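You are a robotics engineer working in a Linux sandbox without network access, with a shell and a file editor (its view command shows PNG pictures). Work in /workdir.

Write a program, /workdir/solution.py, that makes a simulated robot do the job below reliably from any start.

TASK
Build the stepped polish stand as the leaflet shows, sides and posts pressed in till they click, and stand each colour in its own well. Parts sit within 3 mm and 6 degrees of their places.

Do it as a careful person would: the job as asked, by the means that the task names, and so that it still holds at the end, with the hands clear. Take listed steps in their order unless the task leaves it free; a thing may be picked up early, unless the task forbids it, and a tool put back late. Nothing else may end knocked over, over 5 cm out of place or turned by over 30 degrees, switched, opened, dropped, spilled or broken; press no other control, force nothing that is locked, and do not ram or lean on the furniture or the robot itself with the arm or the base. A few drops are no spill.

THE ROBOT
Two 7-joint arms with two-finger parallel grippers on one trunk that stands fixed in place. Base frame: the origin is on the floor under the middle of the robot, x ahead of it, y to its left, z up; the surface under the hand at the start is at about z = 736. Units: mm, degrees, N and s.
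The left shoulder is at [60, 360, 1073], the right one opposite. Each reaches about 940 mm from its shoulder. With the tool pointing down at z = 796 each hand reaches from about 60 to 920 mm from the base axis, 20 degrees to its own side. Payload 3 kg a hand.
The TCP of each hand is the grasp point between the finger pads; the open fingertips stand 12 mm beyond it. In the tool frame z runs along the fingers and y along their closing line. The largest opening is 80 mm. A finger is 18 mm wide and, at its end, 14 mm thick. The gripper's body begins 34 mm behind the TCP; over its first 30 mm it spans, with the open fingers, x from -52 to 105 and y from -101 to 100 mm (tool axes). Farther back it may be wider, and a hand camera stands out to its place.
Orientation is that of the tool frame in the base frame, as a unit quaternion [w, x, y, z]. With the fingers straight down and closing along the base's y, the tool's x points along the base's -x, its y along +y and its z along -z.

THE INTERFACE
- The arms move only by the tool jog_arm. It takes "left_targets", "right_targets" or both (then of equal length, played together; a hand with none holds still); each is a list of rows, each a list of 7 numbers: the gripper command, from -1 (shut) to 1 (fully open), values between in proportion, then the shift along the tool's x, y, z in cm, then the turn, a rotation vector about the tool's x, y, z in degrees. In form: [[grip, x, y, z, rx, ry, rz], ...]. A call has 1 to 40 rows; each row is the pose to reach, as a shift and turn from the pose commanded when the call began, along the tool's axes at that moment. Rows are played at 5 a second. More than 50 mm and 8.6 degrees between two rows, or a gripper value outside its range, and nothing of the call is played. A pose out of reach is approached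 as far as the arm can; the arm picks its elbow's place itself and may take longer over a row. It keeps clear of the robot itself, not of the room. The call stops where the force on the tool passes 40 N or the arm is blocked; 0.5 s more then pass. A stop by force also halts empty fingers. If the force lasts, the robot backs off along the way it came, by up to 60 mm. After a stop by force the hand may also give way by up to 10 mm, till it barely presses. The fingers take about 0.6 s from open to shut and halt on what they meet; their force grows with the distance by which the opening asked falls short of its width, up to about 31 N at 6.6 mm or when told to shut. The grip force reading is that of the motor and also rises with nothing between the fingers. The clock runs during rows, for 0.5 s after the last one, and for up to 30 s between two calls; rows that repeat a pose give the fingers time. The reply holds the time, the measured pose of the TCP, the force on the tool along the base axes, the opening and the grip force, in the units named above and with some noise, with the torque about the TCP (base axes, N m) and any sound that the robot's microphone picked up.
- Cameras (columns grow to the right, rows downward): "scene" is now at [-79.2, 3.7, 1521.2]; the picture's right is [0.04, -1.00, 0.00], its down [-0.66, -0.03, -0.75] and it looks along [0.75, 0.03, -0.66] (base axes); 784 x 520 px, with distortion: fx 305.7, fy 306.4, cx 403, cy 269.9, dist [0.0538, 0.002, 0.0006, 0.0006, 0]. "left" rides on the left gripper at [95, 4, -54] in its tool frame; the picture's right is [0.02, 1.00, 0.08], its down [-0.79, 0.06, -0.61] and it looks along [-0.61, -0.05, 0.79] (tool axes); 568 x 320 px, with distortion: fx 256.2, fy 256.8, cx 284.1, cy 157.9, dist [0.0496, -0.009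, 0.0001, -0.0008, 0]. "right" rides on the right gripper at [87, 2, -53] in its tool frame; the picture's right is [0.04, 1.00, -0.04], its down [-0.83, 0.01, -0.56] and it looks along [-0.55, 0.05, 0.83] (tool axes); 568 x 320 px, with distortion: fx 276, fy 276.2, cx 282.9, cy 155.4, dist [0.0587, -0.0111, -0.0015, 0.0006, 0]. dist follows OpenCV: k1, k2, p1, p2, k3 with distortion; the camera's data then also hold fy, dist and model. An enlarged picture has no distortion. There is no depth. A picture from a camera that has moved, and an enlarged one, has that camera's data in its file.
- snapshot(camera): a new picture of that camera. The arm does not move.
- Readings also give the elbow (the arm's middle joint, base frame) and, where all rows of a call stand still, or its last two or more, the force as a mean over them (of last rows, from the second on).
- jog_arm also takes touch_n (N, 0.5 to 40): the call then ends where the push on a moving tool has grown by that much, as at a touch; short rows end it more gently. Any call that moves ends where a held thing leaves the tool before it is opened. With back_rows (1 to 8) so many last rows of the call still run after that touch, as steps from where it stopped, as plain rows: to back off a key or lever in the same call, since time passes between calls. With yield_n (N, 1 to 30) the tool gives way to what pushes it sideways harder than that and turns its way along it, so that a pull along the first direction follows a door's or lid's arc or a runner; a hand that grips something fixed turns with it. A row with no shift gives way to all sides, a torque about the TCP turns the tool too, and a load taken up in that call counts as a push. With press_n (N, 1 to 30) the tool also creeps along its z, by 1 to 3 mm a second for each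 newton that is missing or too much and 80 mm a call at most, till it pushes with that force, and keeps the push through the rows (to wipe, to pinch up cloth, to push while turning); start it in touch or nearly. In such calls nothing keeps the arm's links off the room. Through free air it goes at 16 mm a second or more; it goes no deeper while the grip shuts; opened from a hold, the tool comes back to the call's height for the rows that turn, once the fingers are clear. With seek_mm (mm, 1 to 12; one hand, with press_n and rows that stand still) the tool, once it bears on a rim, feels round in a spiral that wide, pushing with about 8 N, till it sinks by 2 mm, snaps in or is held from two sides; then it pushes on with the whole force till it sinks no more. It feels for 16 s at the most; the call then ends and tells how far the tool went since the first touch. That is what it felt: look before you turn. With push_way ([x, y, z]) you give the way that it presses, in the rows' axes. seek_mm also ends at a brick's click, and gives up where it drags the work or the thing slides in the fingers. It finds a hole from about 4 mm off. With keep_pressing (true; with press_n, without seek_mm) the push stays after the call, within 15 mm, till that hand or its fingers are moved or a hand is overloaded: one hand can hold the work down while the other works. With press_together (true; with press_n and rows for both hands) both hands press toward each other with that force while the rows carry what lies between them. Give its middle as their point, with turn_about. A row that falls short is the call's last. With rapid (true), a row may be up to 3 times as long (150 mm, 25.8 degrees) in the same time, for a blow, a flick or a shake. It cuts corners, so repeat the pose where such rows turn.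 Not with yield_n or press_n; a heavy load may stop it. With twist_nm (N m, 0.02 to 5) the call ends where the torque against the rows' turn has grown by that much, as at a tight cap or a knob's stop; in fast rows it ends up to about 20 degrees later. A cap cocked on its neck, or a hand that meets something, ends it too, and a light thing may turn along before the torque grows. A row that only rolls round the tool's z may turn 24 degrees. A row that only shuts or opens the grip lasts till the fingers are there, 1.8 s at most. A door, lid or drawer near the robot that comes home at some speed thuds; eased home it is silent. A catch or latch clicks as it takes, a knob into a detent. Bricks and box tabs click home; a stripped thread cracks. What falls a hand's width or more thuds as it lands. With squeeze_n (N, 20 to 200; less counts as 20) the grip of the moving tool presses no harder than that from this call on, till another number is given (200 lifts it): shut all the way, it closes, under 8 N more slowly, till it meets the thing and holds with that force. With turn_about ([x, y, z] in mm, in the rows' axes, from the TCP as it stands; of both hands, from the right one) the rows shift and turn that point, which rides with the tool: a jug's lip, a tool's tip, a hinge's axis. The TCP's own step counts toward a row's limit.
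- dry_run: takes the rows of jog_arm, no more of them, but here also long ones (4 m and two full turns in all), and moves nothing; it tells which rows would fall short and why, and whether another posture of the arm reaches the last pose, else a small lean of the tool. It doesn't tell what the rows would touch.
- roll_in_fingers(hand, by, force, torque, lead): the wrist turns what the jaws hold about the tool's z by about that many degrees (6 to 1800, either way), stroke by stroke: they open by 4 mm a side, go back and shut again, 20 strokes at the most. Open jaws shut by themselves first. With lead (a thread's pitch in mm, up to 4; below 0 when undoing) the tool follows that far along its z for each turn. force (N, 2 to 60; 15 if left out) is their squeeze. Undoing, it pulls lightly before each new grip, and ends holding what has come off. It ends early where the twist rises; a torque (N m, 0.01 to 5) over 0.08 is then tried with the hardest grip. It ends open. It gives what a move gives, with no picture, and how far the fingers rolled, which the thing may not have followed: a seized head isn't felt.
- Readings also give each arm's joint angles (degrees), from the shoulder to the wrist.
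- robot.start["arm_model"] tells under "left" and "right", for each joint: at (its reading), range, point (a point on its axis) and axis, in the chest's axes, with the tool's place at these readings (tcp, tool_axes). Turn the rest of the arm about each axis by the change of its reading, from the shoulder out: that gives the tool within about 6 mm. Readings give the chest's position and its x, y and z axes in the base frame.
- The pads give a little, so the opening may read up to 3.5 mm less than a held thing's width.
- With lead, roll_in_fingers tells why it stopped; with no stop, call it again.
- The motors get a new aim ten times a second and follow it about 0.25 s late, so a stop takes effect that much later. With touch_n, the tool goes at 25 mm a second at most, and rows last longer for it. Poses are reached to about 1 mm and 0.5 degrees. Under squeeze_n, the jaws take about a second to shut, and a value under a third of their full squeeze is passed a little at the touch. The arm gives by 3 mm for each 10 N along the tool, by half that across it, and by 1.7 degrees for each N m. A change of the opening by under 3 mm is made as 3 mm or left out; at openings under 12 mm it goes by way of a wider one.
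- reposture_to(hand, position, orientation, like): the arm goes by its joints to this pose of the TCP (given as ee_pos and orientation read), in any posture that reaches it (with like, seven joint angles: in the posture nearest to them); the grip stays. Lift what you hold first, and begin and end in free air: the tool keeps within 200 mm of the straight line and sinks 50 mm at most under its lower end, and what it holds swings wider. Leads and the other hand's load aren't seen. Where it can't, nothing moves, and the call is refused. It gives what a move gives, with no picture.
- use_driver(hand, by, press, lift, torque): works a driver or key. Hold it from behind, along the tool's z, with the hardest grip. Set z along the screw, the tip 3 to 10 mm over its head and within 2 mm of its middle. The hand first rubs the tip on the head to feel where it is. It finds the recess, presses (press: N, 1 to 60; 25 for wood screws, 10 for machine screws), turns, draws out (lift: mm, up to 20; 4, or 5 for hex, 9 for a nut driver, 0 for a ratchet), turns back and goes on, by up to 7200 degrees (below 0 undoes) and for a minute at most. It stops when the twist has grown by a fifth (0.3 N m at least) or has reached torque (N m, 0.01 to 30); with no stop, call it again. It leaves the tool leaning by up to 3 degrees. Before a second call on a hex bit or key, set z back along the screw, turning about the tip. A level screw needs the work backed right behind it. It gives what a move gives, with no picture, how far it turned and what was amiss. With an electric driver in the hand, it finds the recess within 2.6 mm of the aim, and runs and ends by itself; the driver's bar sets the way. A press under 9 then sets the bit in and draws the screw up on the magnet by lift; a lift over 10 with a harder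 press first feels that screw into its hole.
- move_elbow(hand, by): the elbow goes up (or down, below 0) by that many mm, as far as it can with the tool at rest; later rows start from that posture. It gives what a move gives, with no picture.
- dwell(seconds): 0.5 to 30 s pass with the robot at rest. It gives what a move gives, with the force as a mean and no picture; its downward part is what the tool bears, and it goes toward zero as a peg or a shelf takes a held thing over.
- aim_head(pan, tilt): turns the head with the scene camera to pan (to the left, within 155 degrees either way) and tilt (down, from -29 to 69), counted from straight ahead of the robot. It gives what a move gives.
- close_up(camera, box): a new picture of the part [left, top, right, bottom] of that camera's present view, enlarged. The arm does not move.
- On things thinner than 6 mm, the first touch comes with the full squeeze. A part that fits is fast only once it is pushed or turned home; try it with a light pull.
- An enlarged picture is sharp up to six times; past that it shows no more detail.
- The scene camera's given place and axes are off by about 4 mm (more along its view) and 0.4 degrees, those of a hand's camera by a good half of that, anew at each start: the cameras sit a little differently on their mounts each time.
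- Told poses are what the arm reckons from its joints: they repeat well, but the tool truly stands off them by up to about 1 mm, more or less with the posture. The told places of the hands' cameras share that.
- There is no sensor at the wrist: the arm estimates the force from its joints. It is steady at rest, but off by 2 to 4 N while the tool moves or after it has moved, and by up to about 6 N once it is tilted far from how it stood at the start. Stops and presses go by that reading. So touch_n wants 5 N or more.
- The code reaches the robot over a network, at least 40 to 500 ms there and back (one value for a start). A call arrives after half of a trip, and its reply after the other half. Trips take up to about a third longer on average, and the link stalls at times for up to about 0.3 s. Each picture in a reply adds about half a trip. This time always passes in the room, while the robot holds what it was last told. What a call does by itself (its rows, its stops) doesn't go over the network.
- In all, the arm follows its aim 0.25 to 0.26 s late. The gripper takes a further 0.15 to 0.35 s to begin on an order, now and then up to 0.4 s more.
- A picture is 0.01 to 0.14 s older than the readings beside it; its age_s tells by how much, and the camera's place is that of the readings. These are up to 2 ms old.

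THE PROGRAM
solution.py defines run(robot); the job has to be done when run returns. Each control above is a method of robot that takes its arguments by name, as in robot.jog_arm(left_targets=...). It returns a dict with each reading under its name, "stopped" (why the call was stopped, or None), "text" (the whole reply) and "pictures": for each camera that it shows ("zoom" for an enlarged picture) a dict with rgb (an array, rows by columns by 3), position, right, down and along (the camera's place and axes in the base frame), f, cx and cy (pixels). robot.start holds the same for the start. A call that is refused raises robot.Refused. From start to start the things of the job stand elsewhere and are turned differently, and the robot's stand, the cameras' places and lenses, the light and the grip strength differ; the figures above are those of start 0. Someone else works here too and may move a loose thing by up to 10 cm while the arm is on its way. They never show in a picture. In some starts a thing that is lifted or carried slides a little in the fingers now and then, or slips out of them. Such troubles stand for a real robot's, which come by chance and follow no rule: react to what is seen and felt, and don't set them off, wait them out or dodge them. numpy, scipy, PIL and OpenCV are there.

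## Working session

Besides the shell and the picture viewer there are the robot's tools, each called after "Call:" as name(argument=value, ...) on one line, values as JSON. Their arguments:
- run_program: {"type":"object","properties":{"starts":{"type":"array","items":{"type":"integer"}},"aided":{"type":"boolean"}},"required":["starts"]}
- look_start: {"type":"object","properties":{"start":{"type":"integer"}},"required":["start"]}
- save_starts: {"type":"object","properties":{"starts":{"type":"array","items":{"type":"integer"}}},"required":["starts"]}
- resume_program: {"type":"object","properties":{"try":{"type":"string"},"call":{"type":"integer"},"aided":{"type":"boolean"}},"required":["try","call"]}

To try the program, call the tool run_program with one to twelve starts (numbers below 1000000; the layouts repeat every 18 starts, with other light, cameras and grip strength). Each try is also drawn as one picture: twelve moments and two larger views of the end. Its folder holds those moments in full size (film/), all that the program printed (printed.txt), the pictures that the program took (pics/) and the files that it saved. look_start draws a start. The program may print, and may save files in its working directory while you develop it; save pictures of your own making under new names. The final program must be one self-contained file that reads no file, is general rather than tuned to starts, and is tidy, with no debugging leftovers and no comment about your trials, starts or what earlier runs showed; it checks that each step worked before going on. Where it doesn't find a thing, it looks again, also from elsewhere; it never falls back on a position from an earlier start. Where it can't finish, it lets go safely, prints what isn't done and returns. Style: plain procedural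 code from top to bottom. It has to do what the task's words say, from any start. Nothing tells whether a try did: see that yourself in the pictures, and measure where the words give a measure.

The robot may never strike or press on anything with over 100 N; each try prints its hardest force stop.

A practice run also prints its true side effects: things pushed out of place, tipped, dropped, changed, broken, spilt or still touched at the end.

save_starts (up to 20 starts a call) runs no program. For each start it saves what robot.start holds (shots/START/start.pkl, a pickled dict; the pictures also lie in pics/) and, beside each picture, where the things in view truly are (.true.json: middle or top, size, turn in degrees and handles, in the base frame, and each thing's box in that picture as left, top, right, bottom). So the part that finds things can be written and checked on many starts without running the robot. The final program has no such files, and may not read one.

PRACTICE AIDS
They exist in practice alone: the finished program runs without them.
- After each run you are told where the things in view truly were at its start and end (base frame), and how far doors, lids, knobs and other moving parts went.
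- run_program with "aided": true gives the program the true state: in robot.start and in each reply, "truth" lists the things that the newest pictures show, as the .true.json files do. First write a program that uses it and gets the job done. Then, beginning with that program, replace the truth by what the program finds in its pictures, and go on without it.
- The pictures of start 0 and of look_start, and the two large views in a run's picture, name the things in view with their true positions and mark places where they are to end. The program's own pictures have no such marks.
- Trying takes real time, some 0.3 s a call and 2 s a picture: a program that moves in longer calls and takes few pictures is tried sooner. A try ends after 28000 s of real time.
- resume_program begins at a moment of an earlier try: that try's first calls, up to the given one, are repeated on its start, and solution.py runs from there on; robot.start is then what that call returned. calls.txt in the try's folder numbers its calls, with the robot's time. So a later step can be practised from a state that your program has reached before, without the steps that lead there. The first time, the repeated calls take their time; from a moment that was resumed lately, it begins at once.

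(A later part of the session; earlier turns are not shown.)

Call:
run_program(starts=[1,2,3,4,5,6,7,8,9,10,11,12], aided=true)

```text
start 1: the program ran to its end; ended at 10 s after 7 calls; force stops 0; side effects: none; picture: runs/004_start1/film.png
truly, at the start (base frame, mm): header sign middle [869.0, 101.0, 779.0], turned 78.0 degrees; bottle ledge middle [652.0, 158.0, 760.0], turned 88.0 degrees; green tester bottle middle [625.0, -265.0, 790.0], turned -153.0 degrees; beige tester bottle middle [625.0, -418.0, 790.0], turned 72.0 degrees; pink tester bottle middle [643.0, -311.0, 790.0], turned -8.0 degrees; red tester bottle middle [614.0, -488.0, 790.0], turned 142.0 degrees; bottle ledge middle [722.0, 119.0, 760.0], turned 77.0 degrees; blue tester bottle middle [593.0, -387.0, 790.0], turned 17.0 degrees; teal tester bottle middle [537.0, -387.0, 790.0], turned -123.0 degrees; black tester bottle middle [550.0, -482.0, 790.0], turned -150.0 degrees; orange tester bottle middle [537.0, -347.0, 790.0], turned -27.0 degrees; bottle ledge middle [791.0, 123.0, 760.0], turned 73.0 degrees; purple tester bottle middle [633.0, -360.0, 790.0], turned 11.0 degrees; white tester bottle middle [596.0, -319.0, 790.0], turned -103.0 degrees; brown tester bottle middle [563.0, -257.0, 790.0], turned 176.0 degrees; yellow tester bottle middle [528.0, -443.0, 790.0], turned 26.0 degrees
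truly, at the end (base frame, mm): header sign middle [869.0, 101.0, 779.0], turned 78.0 degrees; bottle ledge middle [652.0, 158.0, 760.0], turned 88.0 degrees; green tester bottle middle [625.0, -265.0, 790.0], turned -153.0 degrees; beige tester bottle middle [625.0, -418.0, 790.0], turned 72.0 degrees; pink tester bottle middle [643.0, -311.0, 790.0], turned -8.0 degrees; red tester bottle middle [614.0, -488.0, 790.0], turned 142.0 degrees; bottle ledge middle [722.0, 119.0, 760.0], turned 77.0 degrees; blue tester bottle middle [593.0, -387.0, 790.0], turned 17.0 degrees; teal tester bottle middle [537.0, -387.0, 790.0], turned -123.0 degrees; black tester bottle middle [550.0, -482.0, 790.0], turned -150.0 degrees; orange tester bottle middle [537.0, -347.0, 790.0], turned -27.0 degrees; bottle ledge middle [791.0, 123.0, 760.0], turned 73.0 degrees; purple tester bottle middle [633.0, -360.0, 790.0], turned 11.0 degrees; white tester bottle middle [596.0, -319.0, 790.0], turned -103.0 degrees; brown tester bottle middle [563.0, -257.0, 790.0], turned 176.0 degrees; yellow tester bottle middle [528.0, -443.0, 790.0], turned 26.0 degrees

start 2: the program ran to its end; ended at 9 s after 7 calls; force stops 0; side effects: none; picture: runs/004_start2/film.png
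truly, at the start (base frame, mm): header sign middle [805.0, 313.0, 777.0], turned 93.0 degrees; bottle ledge middle [580.0, 303.0, 758.0], turned 79.0 degrees; black tester bottle middle [695.0, -92.0, 787.0], turned 92.0 degrees; beige tester bottle middle [712.0, -249.0, 787.0], turned 110.0 degrees; pink tester bottle middle [649.0, -308.0, 787.0], turned -92.0 degrees; red tester bottle middle [734.0, -294.0, 787.0], turned 67.0 degrees; bottle ledge middle [658.0, 283.0, 758.0], turned 86.0 degrees; teal tester bottle middle [643.0, -105.0, 787.0], turned 132.0 degrees; yellow tester bottle middle [607.0, -174.0, 787.0], turned 174.0 degrees; blue tester bottle middle [648.0, -160.0, 787.0], turned -126.0 degrees; purple tester bottle middle [596.0, -218.0, 787.0], turned -74.0 degrees; bottle ledge middle [731.0, 331.0, 758.0], turned 94.0 degrees; green tester bottle middle [699.0, -177.0, 787.0], turned 107.0 degrees; white tester bottle middle [624.0, -278.0, 787.0], turned -61.0 degrees; brown tester bottle middle [587.0, -99.0, 787.0], turned 157.0 degrees; orange tester bottle middle [650.0, -238.0, 787.0], turned 14.0 degrees
truly, at the end (base frame, mm): header sign middle [805.0, 313.0, 777.0], turned 93.0 degrees; bottle ledge middle [580.0, 303.0, 758.0], turned 79.0 degrees; black tester bottle middle [695.0, -92.0, 787.0], turned 92.0 degrees; beige tester bottle middle [712.0, -249.0, 787.0], turned 110.0 degrees; pink tester bottle middle [649.0, -308.0, 787.0], turned -92.0 degrees; red tester bottle middle [734.0, -294.0, 787.0], turned 67.0 degrees; bottle ledge middle [658.0, 283.0, 758.0], turned 86.0 degrees; teal tester bottle middle [643.0, -105.0, 787.0], turned 132.0 degrees; yellow tester bottle middle [607.0, -174.0, 787.0], turned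 174.0 degrees; blue tester bottle middle [648.0, -160.0, 787.0], turned -126.0 degrees; purple tester bottle middle [596.0, -218.0, 787.0], turned -74.0 degrees; bottle ledge middle [731.0, 331.0, 758.0], turned 94.0 degrees; green tester bottle middle [699.0, -177.0, 787.0], turned 107.0 degrees; white tester bottle middle [624.0, -278.0, 787.0], turned -61.0 degrees; brown tester bottle middle [587.0, -99.0, 787.0], turned 157.0 degrees; orange tester bottle middle [650.0, -238.0, 787.0], turned 14.0 degrees

start 3: the program ran to its end; ended at 9 s after 7 calls; force stops 0; side effects: none; picture: runs/004_start3/film.png
truly, at the start (base frame, mm): header sign middle [814.0, 322.0, 780.0], turned 93.0 degrees; bottle ledge middle [576.0, 316.0, 760.0], turned 94.0 degrees; white tester bottle middle [707.0, -314.0, 791.0], turned -57.0 degrees; beige tester bottle middle [708.0, -114.0, 791.0], turned -177.0 degrees; pink tester bottle middle [593.0, -327.0, 791.0], turned -27.0 degrees; red tester bottle middle [599.0, -213.0, 791.0], turned 81.0 degrees; bottle ledge middle [646.0, 308.0, 760.0], turned 96.0 degrees; black tester bottle middle [590.0, -277.0, 791.0], turned -72.0 degrees; blue tester bottle middle [582.0, -118.0, 791.0], turned -139.0 degrees; teal tester bottle middle [659.0, -172.0, 791.0], turned -171.0 degrees; orange tester bottle middle [733.0, -261.0, 791.0], turned -164.0 degrees; bottle ledge middle [744.0, 293.0, 760.0], turned 77.0 degrees; purple tester bottle middle [704.0, -210.0, 791.0], turned -113.0 degrees; yellow tester bottle middle [675.0, -273.0, 791.0], turned 51.0 degrees; brown tester bottle middle [660.0, -335.0, 791.0], turned -4.0 degrees; green tester bottle middle [669.0, -131.0, 791.0], turned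 178.0 degrees
truly, at the end (base frame, mm): header sign middle [814.0, 322.0, 780.0], turned 93.0 degrees; bottle ledge middle [576.0, 316.0, 760.0], turned 94.0 degrees; white tester bottle middle [707.0, -314.0, 791.0], turned -57.0 degrees; beige tester bottle middle [708.0, -114.0, 791.0], turned -177.0 degrees; pink tester bottle middle [593.0, -327.0, 791.0], turned -27.0 degrees; red tester bottle middle [599.0, -213.0, 791.0], turned 81.0 degrees; bottle ledge middle [646.0, 308.0, 760.0], turned 96.0 degrees; black tester bottle middle [590.0, -277.0, 791.0], turned -72.0 degrees; blue tester bottle middle [582.0, -118.0, 791.0], turned -139.0 degrees; teal tester bottle middle [659.0, -172.0, 791.0], turned -171.0 degrees; orange tester bottle middle [733.0, -261.0, 791.0], turned -164.0 degrees; bottle ledge middle [744.0, 293.0, 760.0], turned 77.0 degrees; purple tester bottle middle [704.0, -210.0, 791.0], turned -113.0 degrees; yellow tester bottle middle [675.0, -273.0, 791.0], turned 51.0 degrees; brown tester bottle middle [660.0, -335.0, 791.0], turned -4.0 degrees; green tester bottle middle [669.0, -131.0, 791.0], turned 178.0 degrees

start 4: the program ran to its end; ended at 6 s after 7 calls; force stops 0; side effects: none; picture: runs/004_start4/film.png
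truly, at the start (base frame, mm): header sign middle [847.0, 140.0, 771.0], turned 82.0 degrees; bottle ledge middle [621.0, 161.0, 753.0], turned 99.0 degrees; white tester bottle middle [615.0, -267.0, 782.0], turned 154.0 degrees; beige tester bottle middle [664.0, -256.0, 782.0], turned -36.0 degrees; pink tester bottle middle [578.0, -243.0, 782.0], turned 117.0 degrees; red tester bottle middle [648.0, -457.0, 782.0], turned -60.0 degrees; bottle ledge middle [703.0, 173.0, 753.0], turned 86.0 degrees; green tester bottle middle [547.0, -295.0, 782.0], turned -173.0 degrees; black tester bottle middle [557.0, -351.0, 782.0], turned 178.0 degrees; yellow tester bottle middle [614.0, -411.0, 782.0], turned -50.0 degrees; purple tester bottle middle [543.0, -428.0, 782.0], turned -131.0 degrees; bottle ledge middle [777.0, 165.0, 753.0], turned 79.0 degrees; orange tester bottle middle [654.0, -384.0, 782.0], turned 18.0 degrees; teal tester bottle middle [626.0, -310.0, 782.0], turned -75.0 degrees; brown tester bottle middle [614.0, -365.0, 782.0], turned 119.0 degrees; blue tester bottle middle [678.0, -317.0, 782.0], turned 111.0 degrees
truly, at the end (base frame, mm): header sign middle [847.0, 140.0, 771.0], turned 82.0 degrees; bottle ledge middle [621.0, 161.0, 753.0], turned 99.0 degrees; white tester bottle middle [615.0, -267.0, 782.0], turned 154.0 degrees; beige tester bottle middle [664.0, -256.0, 782.0], turned -36.0 degrees; pink tester bottle middle [578.0, -243.0, 782.0], turned 117.0 degrees; red tester bottle middle [648.0, -457.0, 782.0], turned -60.0 degrees; bottle ledge middle [703.0, 173.0, 753.0], turned 86.0 degrees; green tester bottle middle [547.0, -295.0, 782.0], turned -173.0 degrees; black tester bottle middle [557.0, -351.0, 782.0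], turned 178.0 degrees; yellow tester bottle middle [614.0, -411.0, 782.0], turned -50.0 degrees; purple tester bottle middle [543.0, -428.0, 782.0], turned -131.0 degrees; bottle ledge middle [777.0, 165.0, 753.0], turned 79.0 degrees; orange tester bottle middle [654.0, -384.0, 782.0], turned 18.0 degrees; teal tester bottle middle [626.0, -310.0, 782.0], turned -75.0 degrees; brown tester bottle middle [614.0, -365.0, 782.0], turned 119.0 degrees; blue tester bottle middle [678.0, -317.0, 782.0], turned 111.0 degrees

start 5: the program ran to its end; ended at 7 s after 7 calls; force stops 0; side effects: none; picture: runs/004_start5/film.png
truly, at the start (base frame, mm): header sign middle [799.0, 323.0, 774.0], turned 86.0 degrees; bottle ledge middle [579.0, 306.0, 754.0], turned 101.0 degrees; green tester bottle middle [595.0, -230.0, 785.0], turned -64.0 degrees; beige tester bottle middle [587.0, -173.0, 785.0], turned 88.0 degrees; pink tester bottle middle [649.0, -289.0, 785.0], turned -100.0 degrees; red tester bottle middle [722.0, -218.0, 785.0], turned 62.0 degrees; bottle ledge middle [647.0, 311.0, 754.0], turned 101.0 degrees; blue tester bottle middle [597.0, -294.0, 785.0], turned 74.0 degrees; teal tester bottle middle [654.0, -247.0, 785.0], turned -134.0 degrees; black tester bottle middle [634.0, -180.0, 785.0], turned -149.0 degrees; orange tester bottle middle [717.0, -288.0, 785.0], turned 23.0 degrees; bottle ledge middle [745.0, 307.0, 754.0], turned 87.0 degrees; purple tester bottle middle [598.0, -97.0, 785.0], turned -5.0 degrees; white tester bottle middle [648.0, -95.0, 785.0], turned -6.0 degrees; brown tester bottle middle [718.0, -158.0, 785.0], turned -102.0 degrees; yellow tester bottle middle [730.0, -107.0, 785.0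], turned 66.0 degrees
truly, at the end (base frame, mm): header sign middle [799.0, 323.0, 774.0], turned 86.0 degrees; bottle ledge middle [579.0, 306.0, 754.0], turned 101.0 degrees; green tester bottle middle [595.0, -230.0, 785.0], turned -64.0 degrees; beige tester bottle middle [587.0, -173.0, 785.0], turned 88.0 degrees; pink tester bottle middle [649.0, -289.0, 785.0], turned -100.0 degrees; red tester bottle middle [722.0, -218.0, 785.0], turned 62.0 degrees; bottle ledge middle [647.0, 311.0, 754.0], turned 101.0 degrees; blue tester bottle middle [597.0, -294.0, 785.0], turned 74.0 degrees; teal tester bottle middle [654.0, -247.0, 785.0], turned -134.0 degrees; black tester bottle middle [634.0, -180.0, 785.0], turned -149.0 degrees; orange tester bottle middle [717.0, -288.0, 785.0], turned 23.0 degrees; bottle ledge middle [745.0, 307.0, 754.0], turned 87.0 degrees; purple tester bottle middle [598.0, -97.0, 785.0], turned -5.0 degrees; white tester bottle middle [648.0, -95.0, 785.0], turned -6.0 degrees; brown tester bottle middle [718.0, -158.0, 785.0], turned -102.0 degrees; yellow tester bottle middle [730.0, -107.0, 785.0], turned 66.0 degrees

start 6: the program ran to its end; ended at 8 s after 7 calls; force stops 0; side effects: none; picture: runs/004_start6/film.png
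truly, at the start (base frame, mm): header sign middle [885.0, 84.0, 766.0], turned 77.0 degrees; bottle ledge middle [665.0, 149.0, 747.0], turned -110.0 degrees; black tester bottle middle [576.0, -265.0, 777.0], turned 151.0 degrees; beige tester bottle middle [679.0, -353.0, 777.0], turned -138.0 degrees; pink tester bottle middle [602.0, -400.0, 777.0], turned 62.0 degrees; red tester bottle middle [539.0, -334.0, 777.0], turned -151.0 degrees; bottle ledge middle [751.0, 122.0, 747.0], turned 78.0 degrees; white tester bottle middle [625.0, -267.0, 777.0], turned -83.0 degrees; orange tester bottle middle [663.0, -400.0, 777.0], turned -93.0 degrees; blue tester bottle middle [610.0, -361.0, 777.0], turned -139.0 degrees; teal tester bottle middle [560.0, -384.0, 777.0], turned 59.0 degrees; bottle ledge middle [809.0, 80.0, 747.0], turned 72.0 degrees; green tester bottle middle [586.0, -484.0, 777.0], turned 141.0 degrees; purple tester bottle middle [518.0, -484.0, 777.0], turned 164.0 degrees; brown tester bottle middle [693.0, -307.0, 777.0], turned -48.0 degrees; yellow tester bottle middle [655.0, -482.0, 777.0], turned 91.0 degrees
truly, at the end (base frame, mm): header sign middle [885.0, 84.0, 766.0], turned 77.0 degrees; bottle ledge middle [665.0, 149.0, 747.0], turned -110.0 degrees; black tester bottle middle [576.0, -265.0, 777.0], turned 151.0 degrees; beige tester bottle middle [679.0, -353.0, 777.0], turned -138.0 degrees; pink tester bottle middle [602.0, -400.0, 777.0], turned 62.0 degrees; red tester bottle middle [539.0, -334.0, 777.0], turned -151.0 degrees; bottle ledge middle [751.0, 122.0, 747.0], turned 78.0 degrees; white tester bottle middle [625.0, -267.0, 777.0], turned -83.0 degrees; orange tester bottle middle [663.0, -400.0,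 777.0], turned -93.0 degrees; blue tester bottle middle [610.0, -361.0, 777.0], turned -139.0 degrees; teal tester bottle middle [560.0, -384.0, 777.0], turned 59.0 degrees; bottle ledge middle [809.0, 80.0, 747.0], turned 72.0 degrees; green tester bottle middle [586.0, -484.0, 777.0], turned 141.0 degrees; purple tester bottle middle [518.0, -484.0, 777.0], turned 164.0 degrees; brown tester bottle middle [693.0, -307.0, 777.0], turned -48.0 degrees; yellow tester bottle middle [655.0, -482.0, 777.0], turned 91.0 degrees

start 7: the program ran to its end; ended at 11 s after 7 calls; force stops 0; side effects: none; picture: runs/004_start7/film.png
truly, at the start (base frame, mm): header sign middle [745.0, 444.0, 775.0], turned 102.0 degrees; bottle ledge middle [534.0, 386.0, 756.0], turned 107.0 degrees; purple tester bottle middle [678.0, 16.0, 786.0], turned -62.0 degrees; beige tester bottle middle [760.0, -124.0, 786.0], turned 55.0 degrees; pink tester bottle middle [763.0, -188.0, 786.0], turned -13.0 degrees; red tester bottle middle [620.0, -122.0, 786.0], turned -148.0 degrees; bottle ledge middle [600.0, 425.0, 756.0], turned -75.0 degrees; black tester bottle middle [724.0, 4.0, 786.0], turned 105.0 degrees; orange tester bottle middle [673.0, -72.0, 786.0], turned -101.0 degrees; blue tester bottle middle [702.0, -113.0, 786.0], turned 172.0 degrees; green tester bottle middle [628.0, -57.0, 786.0], turned 178.0 degrees; bottle ledge middle [681.0, 404.0, 756.0], turned 107.0 degrees; white tester bottle middle [603.0, -14.0, 786.0], turned -102.0 degrees; yellow tester bottle middle [685.0, -181.0, 786.0], turned -2.0 degrees; brown tester bottle middle [650.0, -221.0, 786.0], turned 12.0 degrees; teal tester bottle middle [716.0, -40.0, 786.0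], turned 163.0 degrees
truly, at the end (base frame, mm): header sign middle [745.0, 444.0, 775.0], turned 102.0 degrees; bottle ledge middle [534.0, 386.0, 756.0], turned 107.0 degrees; purple tester bottle middle [678.0, 16.0, 786.0], turned -62.0 degrees; beige tester bottle middle [760.0, -124.0, 786.0], turned 55.0 degrees; pink tester bottle middle [763.0, -188.0, 786.0], turned -13.0 degrees; red tester bottle middle [620.0, -122.0, 786.0], turned -148.0 degrees; bottle ledge middle [600.0, 425.0, 756.0], turned -75.0 degrees; black tester bottle middle [724.0, 4.0, 786.0], turned 105.0 degrees; orange tester bottle middle [673.0, -72.0, 786.0], turned -101.0 degrees; blue tester bottle middle [702.0, -113.0, 786.0], turned 172.0 degrees; green tester bottle middle [628.0, -57.0, 786.0], turned 178.0 degrees; bottle ledge middle [681.0, 404.0, 756.0], turned 107.0 degrees; white tester bottle middle [603.0, -14.0, 786.0], turned -102.0 degrees; yellow tester bottle middle [685.0, -181.0, 786.0], turned -2.0 degrees; brown tester bottle middle [650.0, -221.0, 786.0], turned 12.0 degrees; teal tester bottle middle [716.0, -40.0, 786.0], turned 163.0 degrees

start 8: the program ran to its end; ended at 9 s after 7 calls; force stops 0; side effects: none; picture: runs/004_start8/film.png
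truly, at the start (base frame, mm): header sign middle [585.0, 645.0, 768.0], turned 121.0 degrees; bottle ledge middle [417.0, 528.0, 749.0], turned -59.0 degrees; green tester bottle middle [708.0, 253.0, 778.0], turned 165.0 degrees; beige tester bottle middle [772.0, 149.0, 778.0], turned -25.0 degrees; pink tester bottle middle [786.0, 96.0, 778.0], turned 164.0 degrees; red tester bottle middle [658.0, 163.0, 778.0], turned 25.0 degrees; bottle ledge middle [473.0, 571.0, 749.0], turned 118.0 degrees; blue tester bottle middle [699.0, 45.0, 778.0], turned -51.0 degrees; teal tester bottle middle [602.0, 184.0, 778.0], turned -100.0 degrees; black tester bottle middle [662.0, 96.0, 778.0], turned -167.0 degrees; orange tester bottle middle [741.0, 39.0, 778.0], turned 62.0 degrees; bottle ledge middle [523.0, 620.0, 749.0], turned 127.0 degrees; purple tester bottle middle [623.0, 121.0, 778.0], turned 136.0 degrees; white tester bottle middle [702.0, 108.0, 778.0], turned 176.0 degrees; brown tester bottle middle [639.0, 210.0, 778.0], turned 153.0 degrees; yellow tester bottle middle [745.0, 193.0, 778.0], turned 162.0 degrees
truly, at the end (base frame, mm): header sign middle [585.0, 645.0, 768.0], turned 121.0 degrees; bottle ledge middle [417.0, 528.0, 749.0], turned -59.0 degrees; green tester bottle middle [708.0, 253.0, 778.0], turned 165.0 degrees; beige tester bottle middle [772.0, 149.0, 778.0], turned -25.0 degrees; pink tester bottle middle [786.0, 96.0, 778.0], turned 164.0 degrees; red tester bottle middle [658.0, 163.0, 778.0], turned 25.0 degrees; bottle ledge middle [473.0, 571.0, 749.0], turned 118.0 degrees; blue tester bottle middle [699.0, 45.0, 778.0], turned -51.0 degrees; teal tester bottle middle [602.0, 184.0, 778.0], turned -100.0 degrees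; black tester bottle middle [662.0, 96.0, 778.0], turned -167.0 degrees; orange tester bottle middle [741.0, 39.0, 778.0], turned 62.0 degrees; bottle ledge middle [523.0, 620.0, 749.0], turned 127.0 degrees; purple tester bottle middle [623.0, 121.0, 778.0], turned 136.0 degrees; white tester bottle middle [702.0, 108.0, 778.0], turned 176.0 degrees; brown tester bottle middle [639.0, 210.0, 778.0], turned 153.0 degrees; yellow tester bottle middle [745.0, 193.0, 778.0], turned 162.0 degrees

start 9: the program ran to its end; ended at 6 s after 7 calls; force stops 0; side effects: none; picture: runs/004_start9/film.png
truly, at the start (base frame, mm): header sign middle [853.0, 164.0, 780.0], turned 83.0 degrees; bottle ledge middle [621.0, 203.0, 761.0], turned 82.0 degrees; black tester bottle middle [599.0, -441.0, 791.0], turned -31.0 degrees; beige tester bottle middle [621.0, -376.0, 791.0], turned -20.0 degrees; pink tester bottle middle [581.0, -282.0, 791.0], turned 78.0 degrees; red tester bottle middle [647.0, -442.0, 791.0], turned -87.0 degrees; bottle ledge middle [688.0, 177.0, 761.0], turned 73.0 degrees; teal tester bottle middle [556.0, -225.0, 791.0], turned -125.0 degrees; yellow tester bottle middle [693.0, -233.0, 791.0], turned 66.0 degrees; blue tester bottle middle [633.0, -295.0, 791.0], turned -99.0 degrees; purple tester bottle middle [621.0, -251.0, 791.0], turned -129.0 degrees; bottle ledge middle [792.0, 175.0, 761.0], turned 85.0 degrees; green tester bottle middle [673.0, -277.0, 791.0], turned 76.0 degrees; white tester bottle middle [660.0, -358.0, 791.0], turned -125.0 degrees; brown tester bottle middle [567.0, -406.0, 791.0], turned -175.0 degrees; orange tester bottle middle [566.0, -343.0, 791.0], turned 109.0 degrees
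truly, at the end (base frame, mm): header sign middle [853.0, 164.0, 780.0], turned 83.0 degrees; bottle ledge middle [621.0, 203.0, 761.0], turned 82.0 degrees; black tester bottle middle [599.0, -441.0, 791.0], turned -31.0 degrees; beige tester bottle middle [621.0, -376.0, 791.0], turned -20.0 degrees; pink tester bottle middle [581.0, -282.0, 791.0], turned 78.0 degrees; red tester bottle middle [647.0, -442.0, 791.0], turned -87.0 degrees; bottle ledge middle [688.0, 177.0, 761.0], turned 73.0 degrees; teal tester bottle middle [556.0, -225.0, 791.0], turned -125.0 degrees; yellow tester bottle middle [693.0, -233.0, 791.0], turned 66.0 degrees; blue tester bottle middle [633.0, -295.0, 791.0], turned -99.0 degrees; purple tester bottle middle [621.0, -251.0, 791.0], turned -129.0 degrees; bottle ledge middle [792.0, 175.0, 761.0], turned 85.0 degrees; green tester bottle middle [673.0, -277.0, 791.0], turned 76.0 degrees; white tester bottle middle [660.0, -358.0, 791.0], turned -125.0 degrees; brown tester bottle middle [567.0, -406.0, 791.0], turned -175.0 degrees; orange tester bottle middle [566.0, -343.0, 791.0], turned 109.0 degrees

start 10: the program ran to its end; ended at 7 s after 7 calls; force stops 0; side effects: none; picture: runs/004_start10/film.png
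truly, at the start (base frame, mm): header sign middle [782.0, 460.0, 775.0], turned 103.0 degrees; bottle ledge middle [547.0, 429.0, 755.0], turned 96.0 degrees; blue tester bottle middle [760.0, -47.0, 785.0], turned -80.0 degrees; beige tester bottle middle [763.0, -164.0, 785.0], turned -88.0 degrees; pink tester bottle middle [676.0, -195.0, 785.0], turned 111.0 degrees; red tester bottle middle [646.0, -77.0, 785.0], turned 75.0 degrees; bottle ledge middle [630.0, 443.0, 755.0], turned 106.0 degrees; black tester bottle middle [775.0, -99.0, 785.0], turned 87.0 degrees; white tester bottle middle [643.0, 6.0, 785.0], turned -115.0 degrees; orange tester bottle middle [725.0, -145.0, 785.0], turned -97.0 degrees; teal tester bottle middle [677.0, -131.0, 785.0], turned -148.0 degrees; bottle ledge middle [702.0, 458.0, 755.0], turned 110.0 degrees; yellow tester bottle middle [813.0, -152.0, 785.0], turned 31.0 degrees; purple tester bottle middle [710.0, -63.0, 785.0], turned 115.0 degrees; brown tester bottle middle [782.0, 26.0, 785.0], turned -19.0 degrees; green tester bottle middle [723.0, 19.0, 785.0], turned -173.0 degrees
truly, at the end (base frame, mm): header sign middle [782.0, 460.0, 775.0], turned 103.0 degrees; bottle ledge middle [547.0, 429.0, 755.0], turned 96.0 degrees; blue tester bottle middle [760.0, -47.0, 785.0], turned -80.0 degrees; beige tester bottle middle [763.0, -164.0, 785.0], turned -88.0 degrees; pink tester bottle middle [676.0, -195.0, 785.0], turned 111.0 degrees; red tester bottle middle [646.0, -77.0, 785.0], turned 75.0 degrees; bottle ledge middle [630.0, 443.0, 755.0], turned 106.0 degrees; black tester bottle middle [775.0, -99.0, 785.0], turned 87.0 degrees; white tester bottle middle [643.0, 6.0, 785.0], turned -115.0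 degrees; orange tester bottle middle [725.0, -145.0, 785.0], turned -97.0 degrees; teal tester bottle middle [677.0, -131.0, 785.0], turned -148.0 degrees; bottle ledge middle [702.0, 458.0, 755.0], turned 110.0 degrees; yellow tester bottle middle [813.0, -152.0, 785.0], turned 31.0 degrees; purple tester bottle middle [710.0, -63.0, 785.0], turned 115.0 degrees; brown tester bottle middle [782.0, 26.0, 785.0], turned -19.0 degrees; green tester bottle middle [723.0, 19.0, 785.0], turned -173.0 degrees

start 11: the program ran to its end; ended at 8 s after 7 calls; force stops 0; side effects: none; picture: runs/004_start11/film.png
truly, at the start (base frame, mm): header sign middle [778.0, 471.0, 770.0], turned 104.0 degrees; bottle ledge middle [554.0, 399.0, 751.0], turned 94.0 degrees; green tester bottle middle [703.0, -37.0, 781.0], turned 175.0 degrees; beige tester bottle middle [697.0, -209.0, 781.0], turned -10.0 degrees; pink tester bottle middle [800.0, -84.0, 781.0], turned -80.0 degrees; red tester bottle middle [665.0, -85.0, 781.0], turned -24.0 degrees; bottle ledge middle [624.0, 428.0, 751.0], turned 99.0 degrees; blue tester bottle middle [729.0, -138.0, 781.0], turned -15.0 degrees; teal tester bottle middle [771.0, 1.0, 781.0], turned 35.0 degrees; black tester bottle middle [791.0, -166.0, 781.0], turned 153.0 degrees; orange tester bottle middle [657.0, 3.0, 781.0], turned -40.0 degrees; bottle ledge middle [703.0, 439.0, 751.0], turned 91.0 degrees; purple tester bottle middle [692.0, -120.0, 781.0], turned -19.0 degrees; white tester bottle middle [739.0, -198.0, 781.0], turned 175.0 degrees; brown tester bottle middle [715.0, 28.0, 781.0], turned 1.0 degrees; yellow tester bottle middle [775.0, -42.0, 781.0], turned -171.0 degrees
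truly, at the end (base frame, mm): header sign middle [778.0, 471.0, 770.0], turned 104.0 degrees; bottle ledge middle [554.0, 399.0, 751.0], turned 94.0 degrees; green tester bottle middle [703.0, -37.0, 781.0], turned 175.0 degrees; beige tester bottle middle [697.0, -209.0, 781.0], turned -10.0 degrees; pink tester bottle middle [800.0, -84.0, 781.0], turned -80.0 degrees; red tester bottle middle [665.0, -85.0, 781.0], turned -24.0 degrees; bottle ledge middle [624.0, 428.0, 751.0], turned 99.0 degrees; blue tester bottle middle [729.0, -138.0, 781.0], turned -15.0 degrees; teal tester bottle middle [771.0, 1.0, 781.0], turned 35.0 degrees; black tester bottle middle [791.0, -166.0, 781.0], turned 153.0 degrees; orange tester bottle middle [657.0, 3.0, 781.0], turned -40.0 degrees; bottle ledge middle [703.0, 439.0, 751.0], turned 91.0 degrees; purple tester bottle middle [692.0, -120.0, 781.0], turned -19.0 degrees; white tester bottle middle [739.0, -198.0, 781.0], turned 175.0 degrees; brown tester bottle middle [715.0, 28.0, 781.0], turned 1.0 degrees; yellow tester bottle middle [775.0, -42.0, 781.0], turned -171.0 degrees

start 12: the program ran to its end; ended at 6 s after 7 calls; force stops 0; side effects: none; picture: runs/004_start12/film.png
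truly, at the start (base frame, mm): header sign middle [833.0, 170.0, 779.0], turned 77.0 degrees; bottle ledge middle [645.0, 208.0, 761.0], turned 75.0 degrees; purple tester bottle middle [617.0, -416.0, 790.0], turned 49.0 degrees; beige tester bottle middle [658.0, -427.0, 790.0], turned 2.0 degrees; pink tester bottle middle [657.0, -362.0, 790.0], turned -139.0 degrees; red tester bottle middle [591.0, -215.0, 790.0], turned 15.0 degrees; bottle ledge middle [725.0, 178.0, 761.0], turned 77.0 degrees; black tester bottle middle [651.0, -206.0, 790.0], turned -112.0 degrees; orange tester bottle middle [573.0, -339.0, 790.0], turned -162.0 degrees; blue tester bottle middle [582.0, -271.0, 790.0], turned 11.0 degrees; green tester bottle middle [705.0, -235.0, 790.0], turned 55.0 degrees; bottle ledge middle [798.0, 186.0, 761.0], turned 75.0 degrees; white tester bottle middle [636.0, -286.0, 790.0], turned 146.0 degrees; yellow tester bottle middle [541.0, -395.0, 790.0], turned 95.0 degrees; brown tester bottle middle [630.0, -330.0, 790.0], turned 53.0 degrees; teal tester bottle middle [678.0, -280.0, 790.0], turned -57.0 degrees
truly, at the end (base frame, mm): header sign middle [833.0, 170.0, 779.0], turned 77.0 degrees; bottle ledge middle [645.0, 208.0, 761.0], turned 75.0 degrees; purple tester bottle middle [617.0, -416.0, 790.0], turned 49.0 degrees; beige tester bottle middle [658.0, -427.0, 790.0], turned 2.0 degrees; pink tester bottle middle [657.0, -362.0, 790.0], turned -139.0 degrees; red tester bottle middle [591.0, -215.0, 790.0], turned 15.0 degrees; bottle ledge middle [725.0, 178.0, 761.0], turned 77.0 degrees; black tester bottle middle [651.0, -206.0, 790.0], turned -112.0 degrees; orange tester bottle middle [573.0, -339.0, 790.0],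 turned -162.0 degrees; blue tester bottle middle [582.0, -271.0, 790.0], turned 11.0 degrees; green tester bottle middle [705.0, -235.0, 790.0], turned 55.0 degrees; bottle ledge middle [798.0, 186.0, 761.0], turned 75.0 degrees; white tester bottle middle [636.0, -286.0, 790.0], turned 146.0 degrees; yellow tester bottle middle [541.0, -395.0, 790.0], turned 95.0 degrees; brown tester bottle middle [630.0, -330.0, 790.0], turned 53.0 degrees; teal tester bottle middle [678.0, -280.0, 790.0], turned -57.0 degrees
```

```bash
ls /workdir/runs
```

```text
002_start0
004_start1
004_start10
004_start11
004_start12
004_start2
004_start3
004_start4
004_start5
004_start6
004_start7
004_start8
004_start9
```

```bash
cd /workdir && cat > dev/mont.py <<'EOF'
import sys
from PIL import Image, ImageDraw
def mont(files, cols, w, out='/tmp/m.png', labels=None):
    ims=[Image.open(f).convert('RGB') if isinstance(f,str) else Image.fromarray(f) for f in files]
    h=max(int(im.height*w/im.width) for im in ims)
    rows=(len(ims)+cols-1)//cols
    M=Image.new('RGB',(cols*w,rows*h))
    for i,im in enumerate(ims):
        im=im.resize((w,int(im.height*w/im.width)),Image.LANCZOS)
        lab=labels[i] if labels else (files[i].replace('runs/','').replace('/pics','')[-36:] if isinstance(files[i],str) else str(i))
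        d=ImageDraw.Draw(im); d.rectangle([0,0,6*len(lab)+4,12],fill=(0,0,0)); d.text((2,0),lab,fill=(255,255,0))
        M.paste(im,((i%cols)*w,(i//cols)*h))
    M.save(out)
if __name__=='__main__':
    mont(sys.argv[3:],int(sys.argv[1]),int(sys.argv[2]))
EOF
python3 dev/mont.py 3 640 $(for s in 1 2 3 4 5 6 7 8 9 10 11 12; do echo runs/004_start$s/pics/006_zoom.png; done); cp /tmp/m.png /tmp/m1.png;  python3 dev/mont.py 3 640 $(for s in 1 2 3 4 5 6 7 8 9 10 11 12; do echo runs/004_start$s/pics/005_zoom.png; done)
```

```text
(no output)
```

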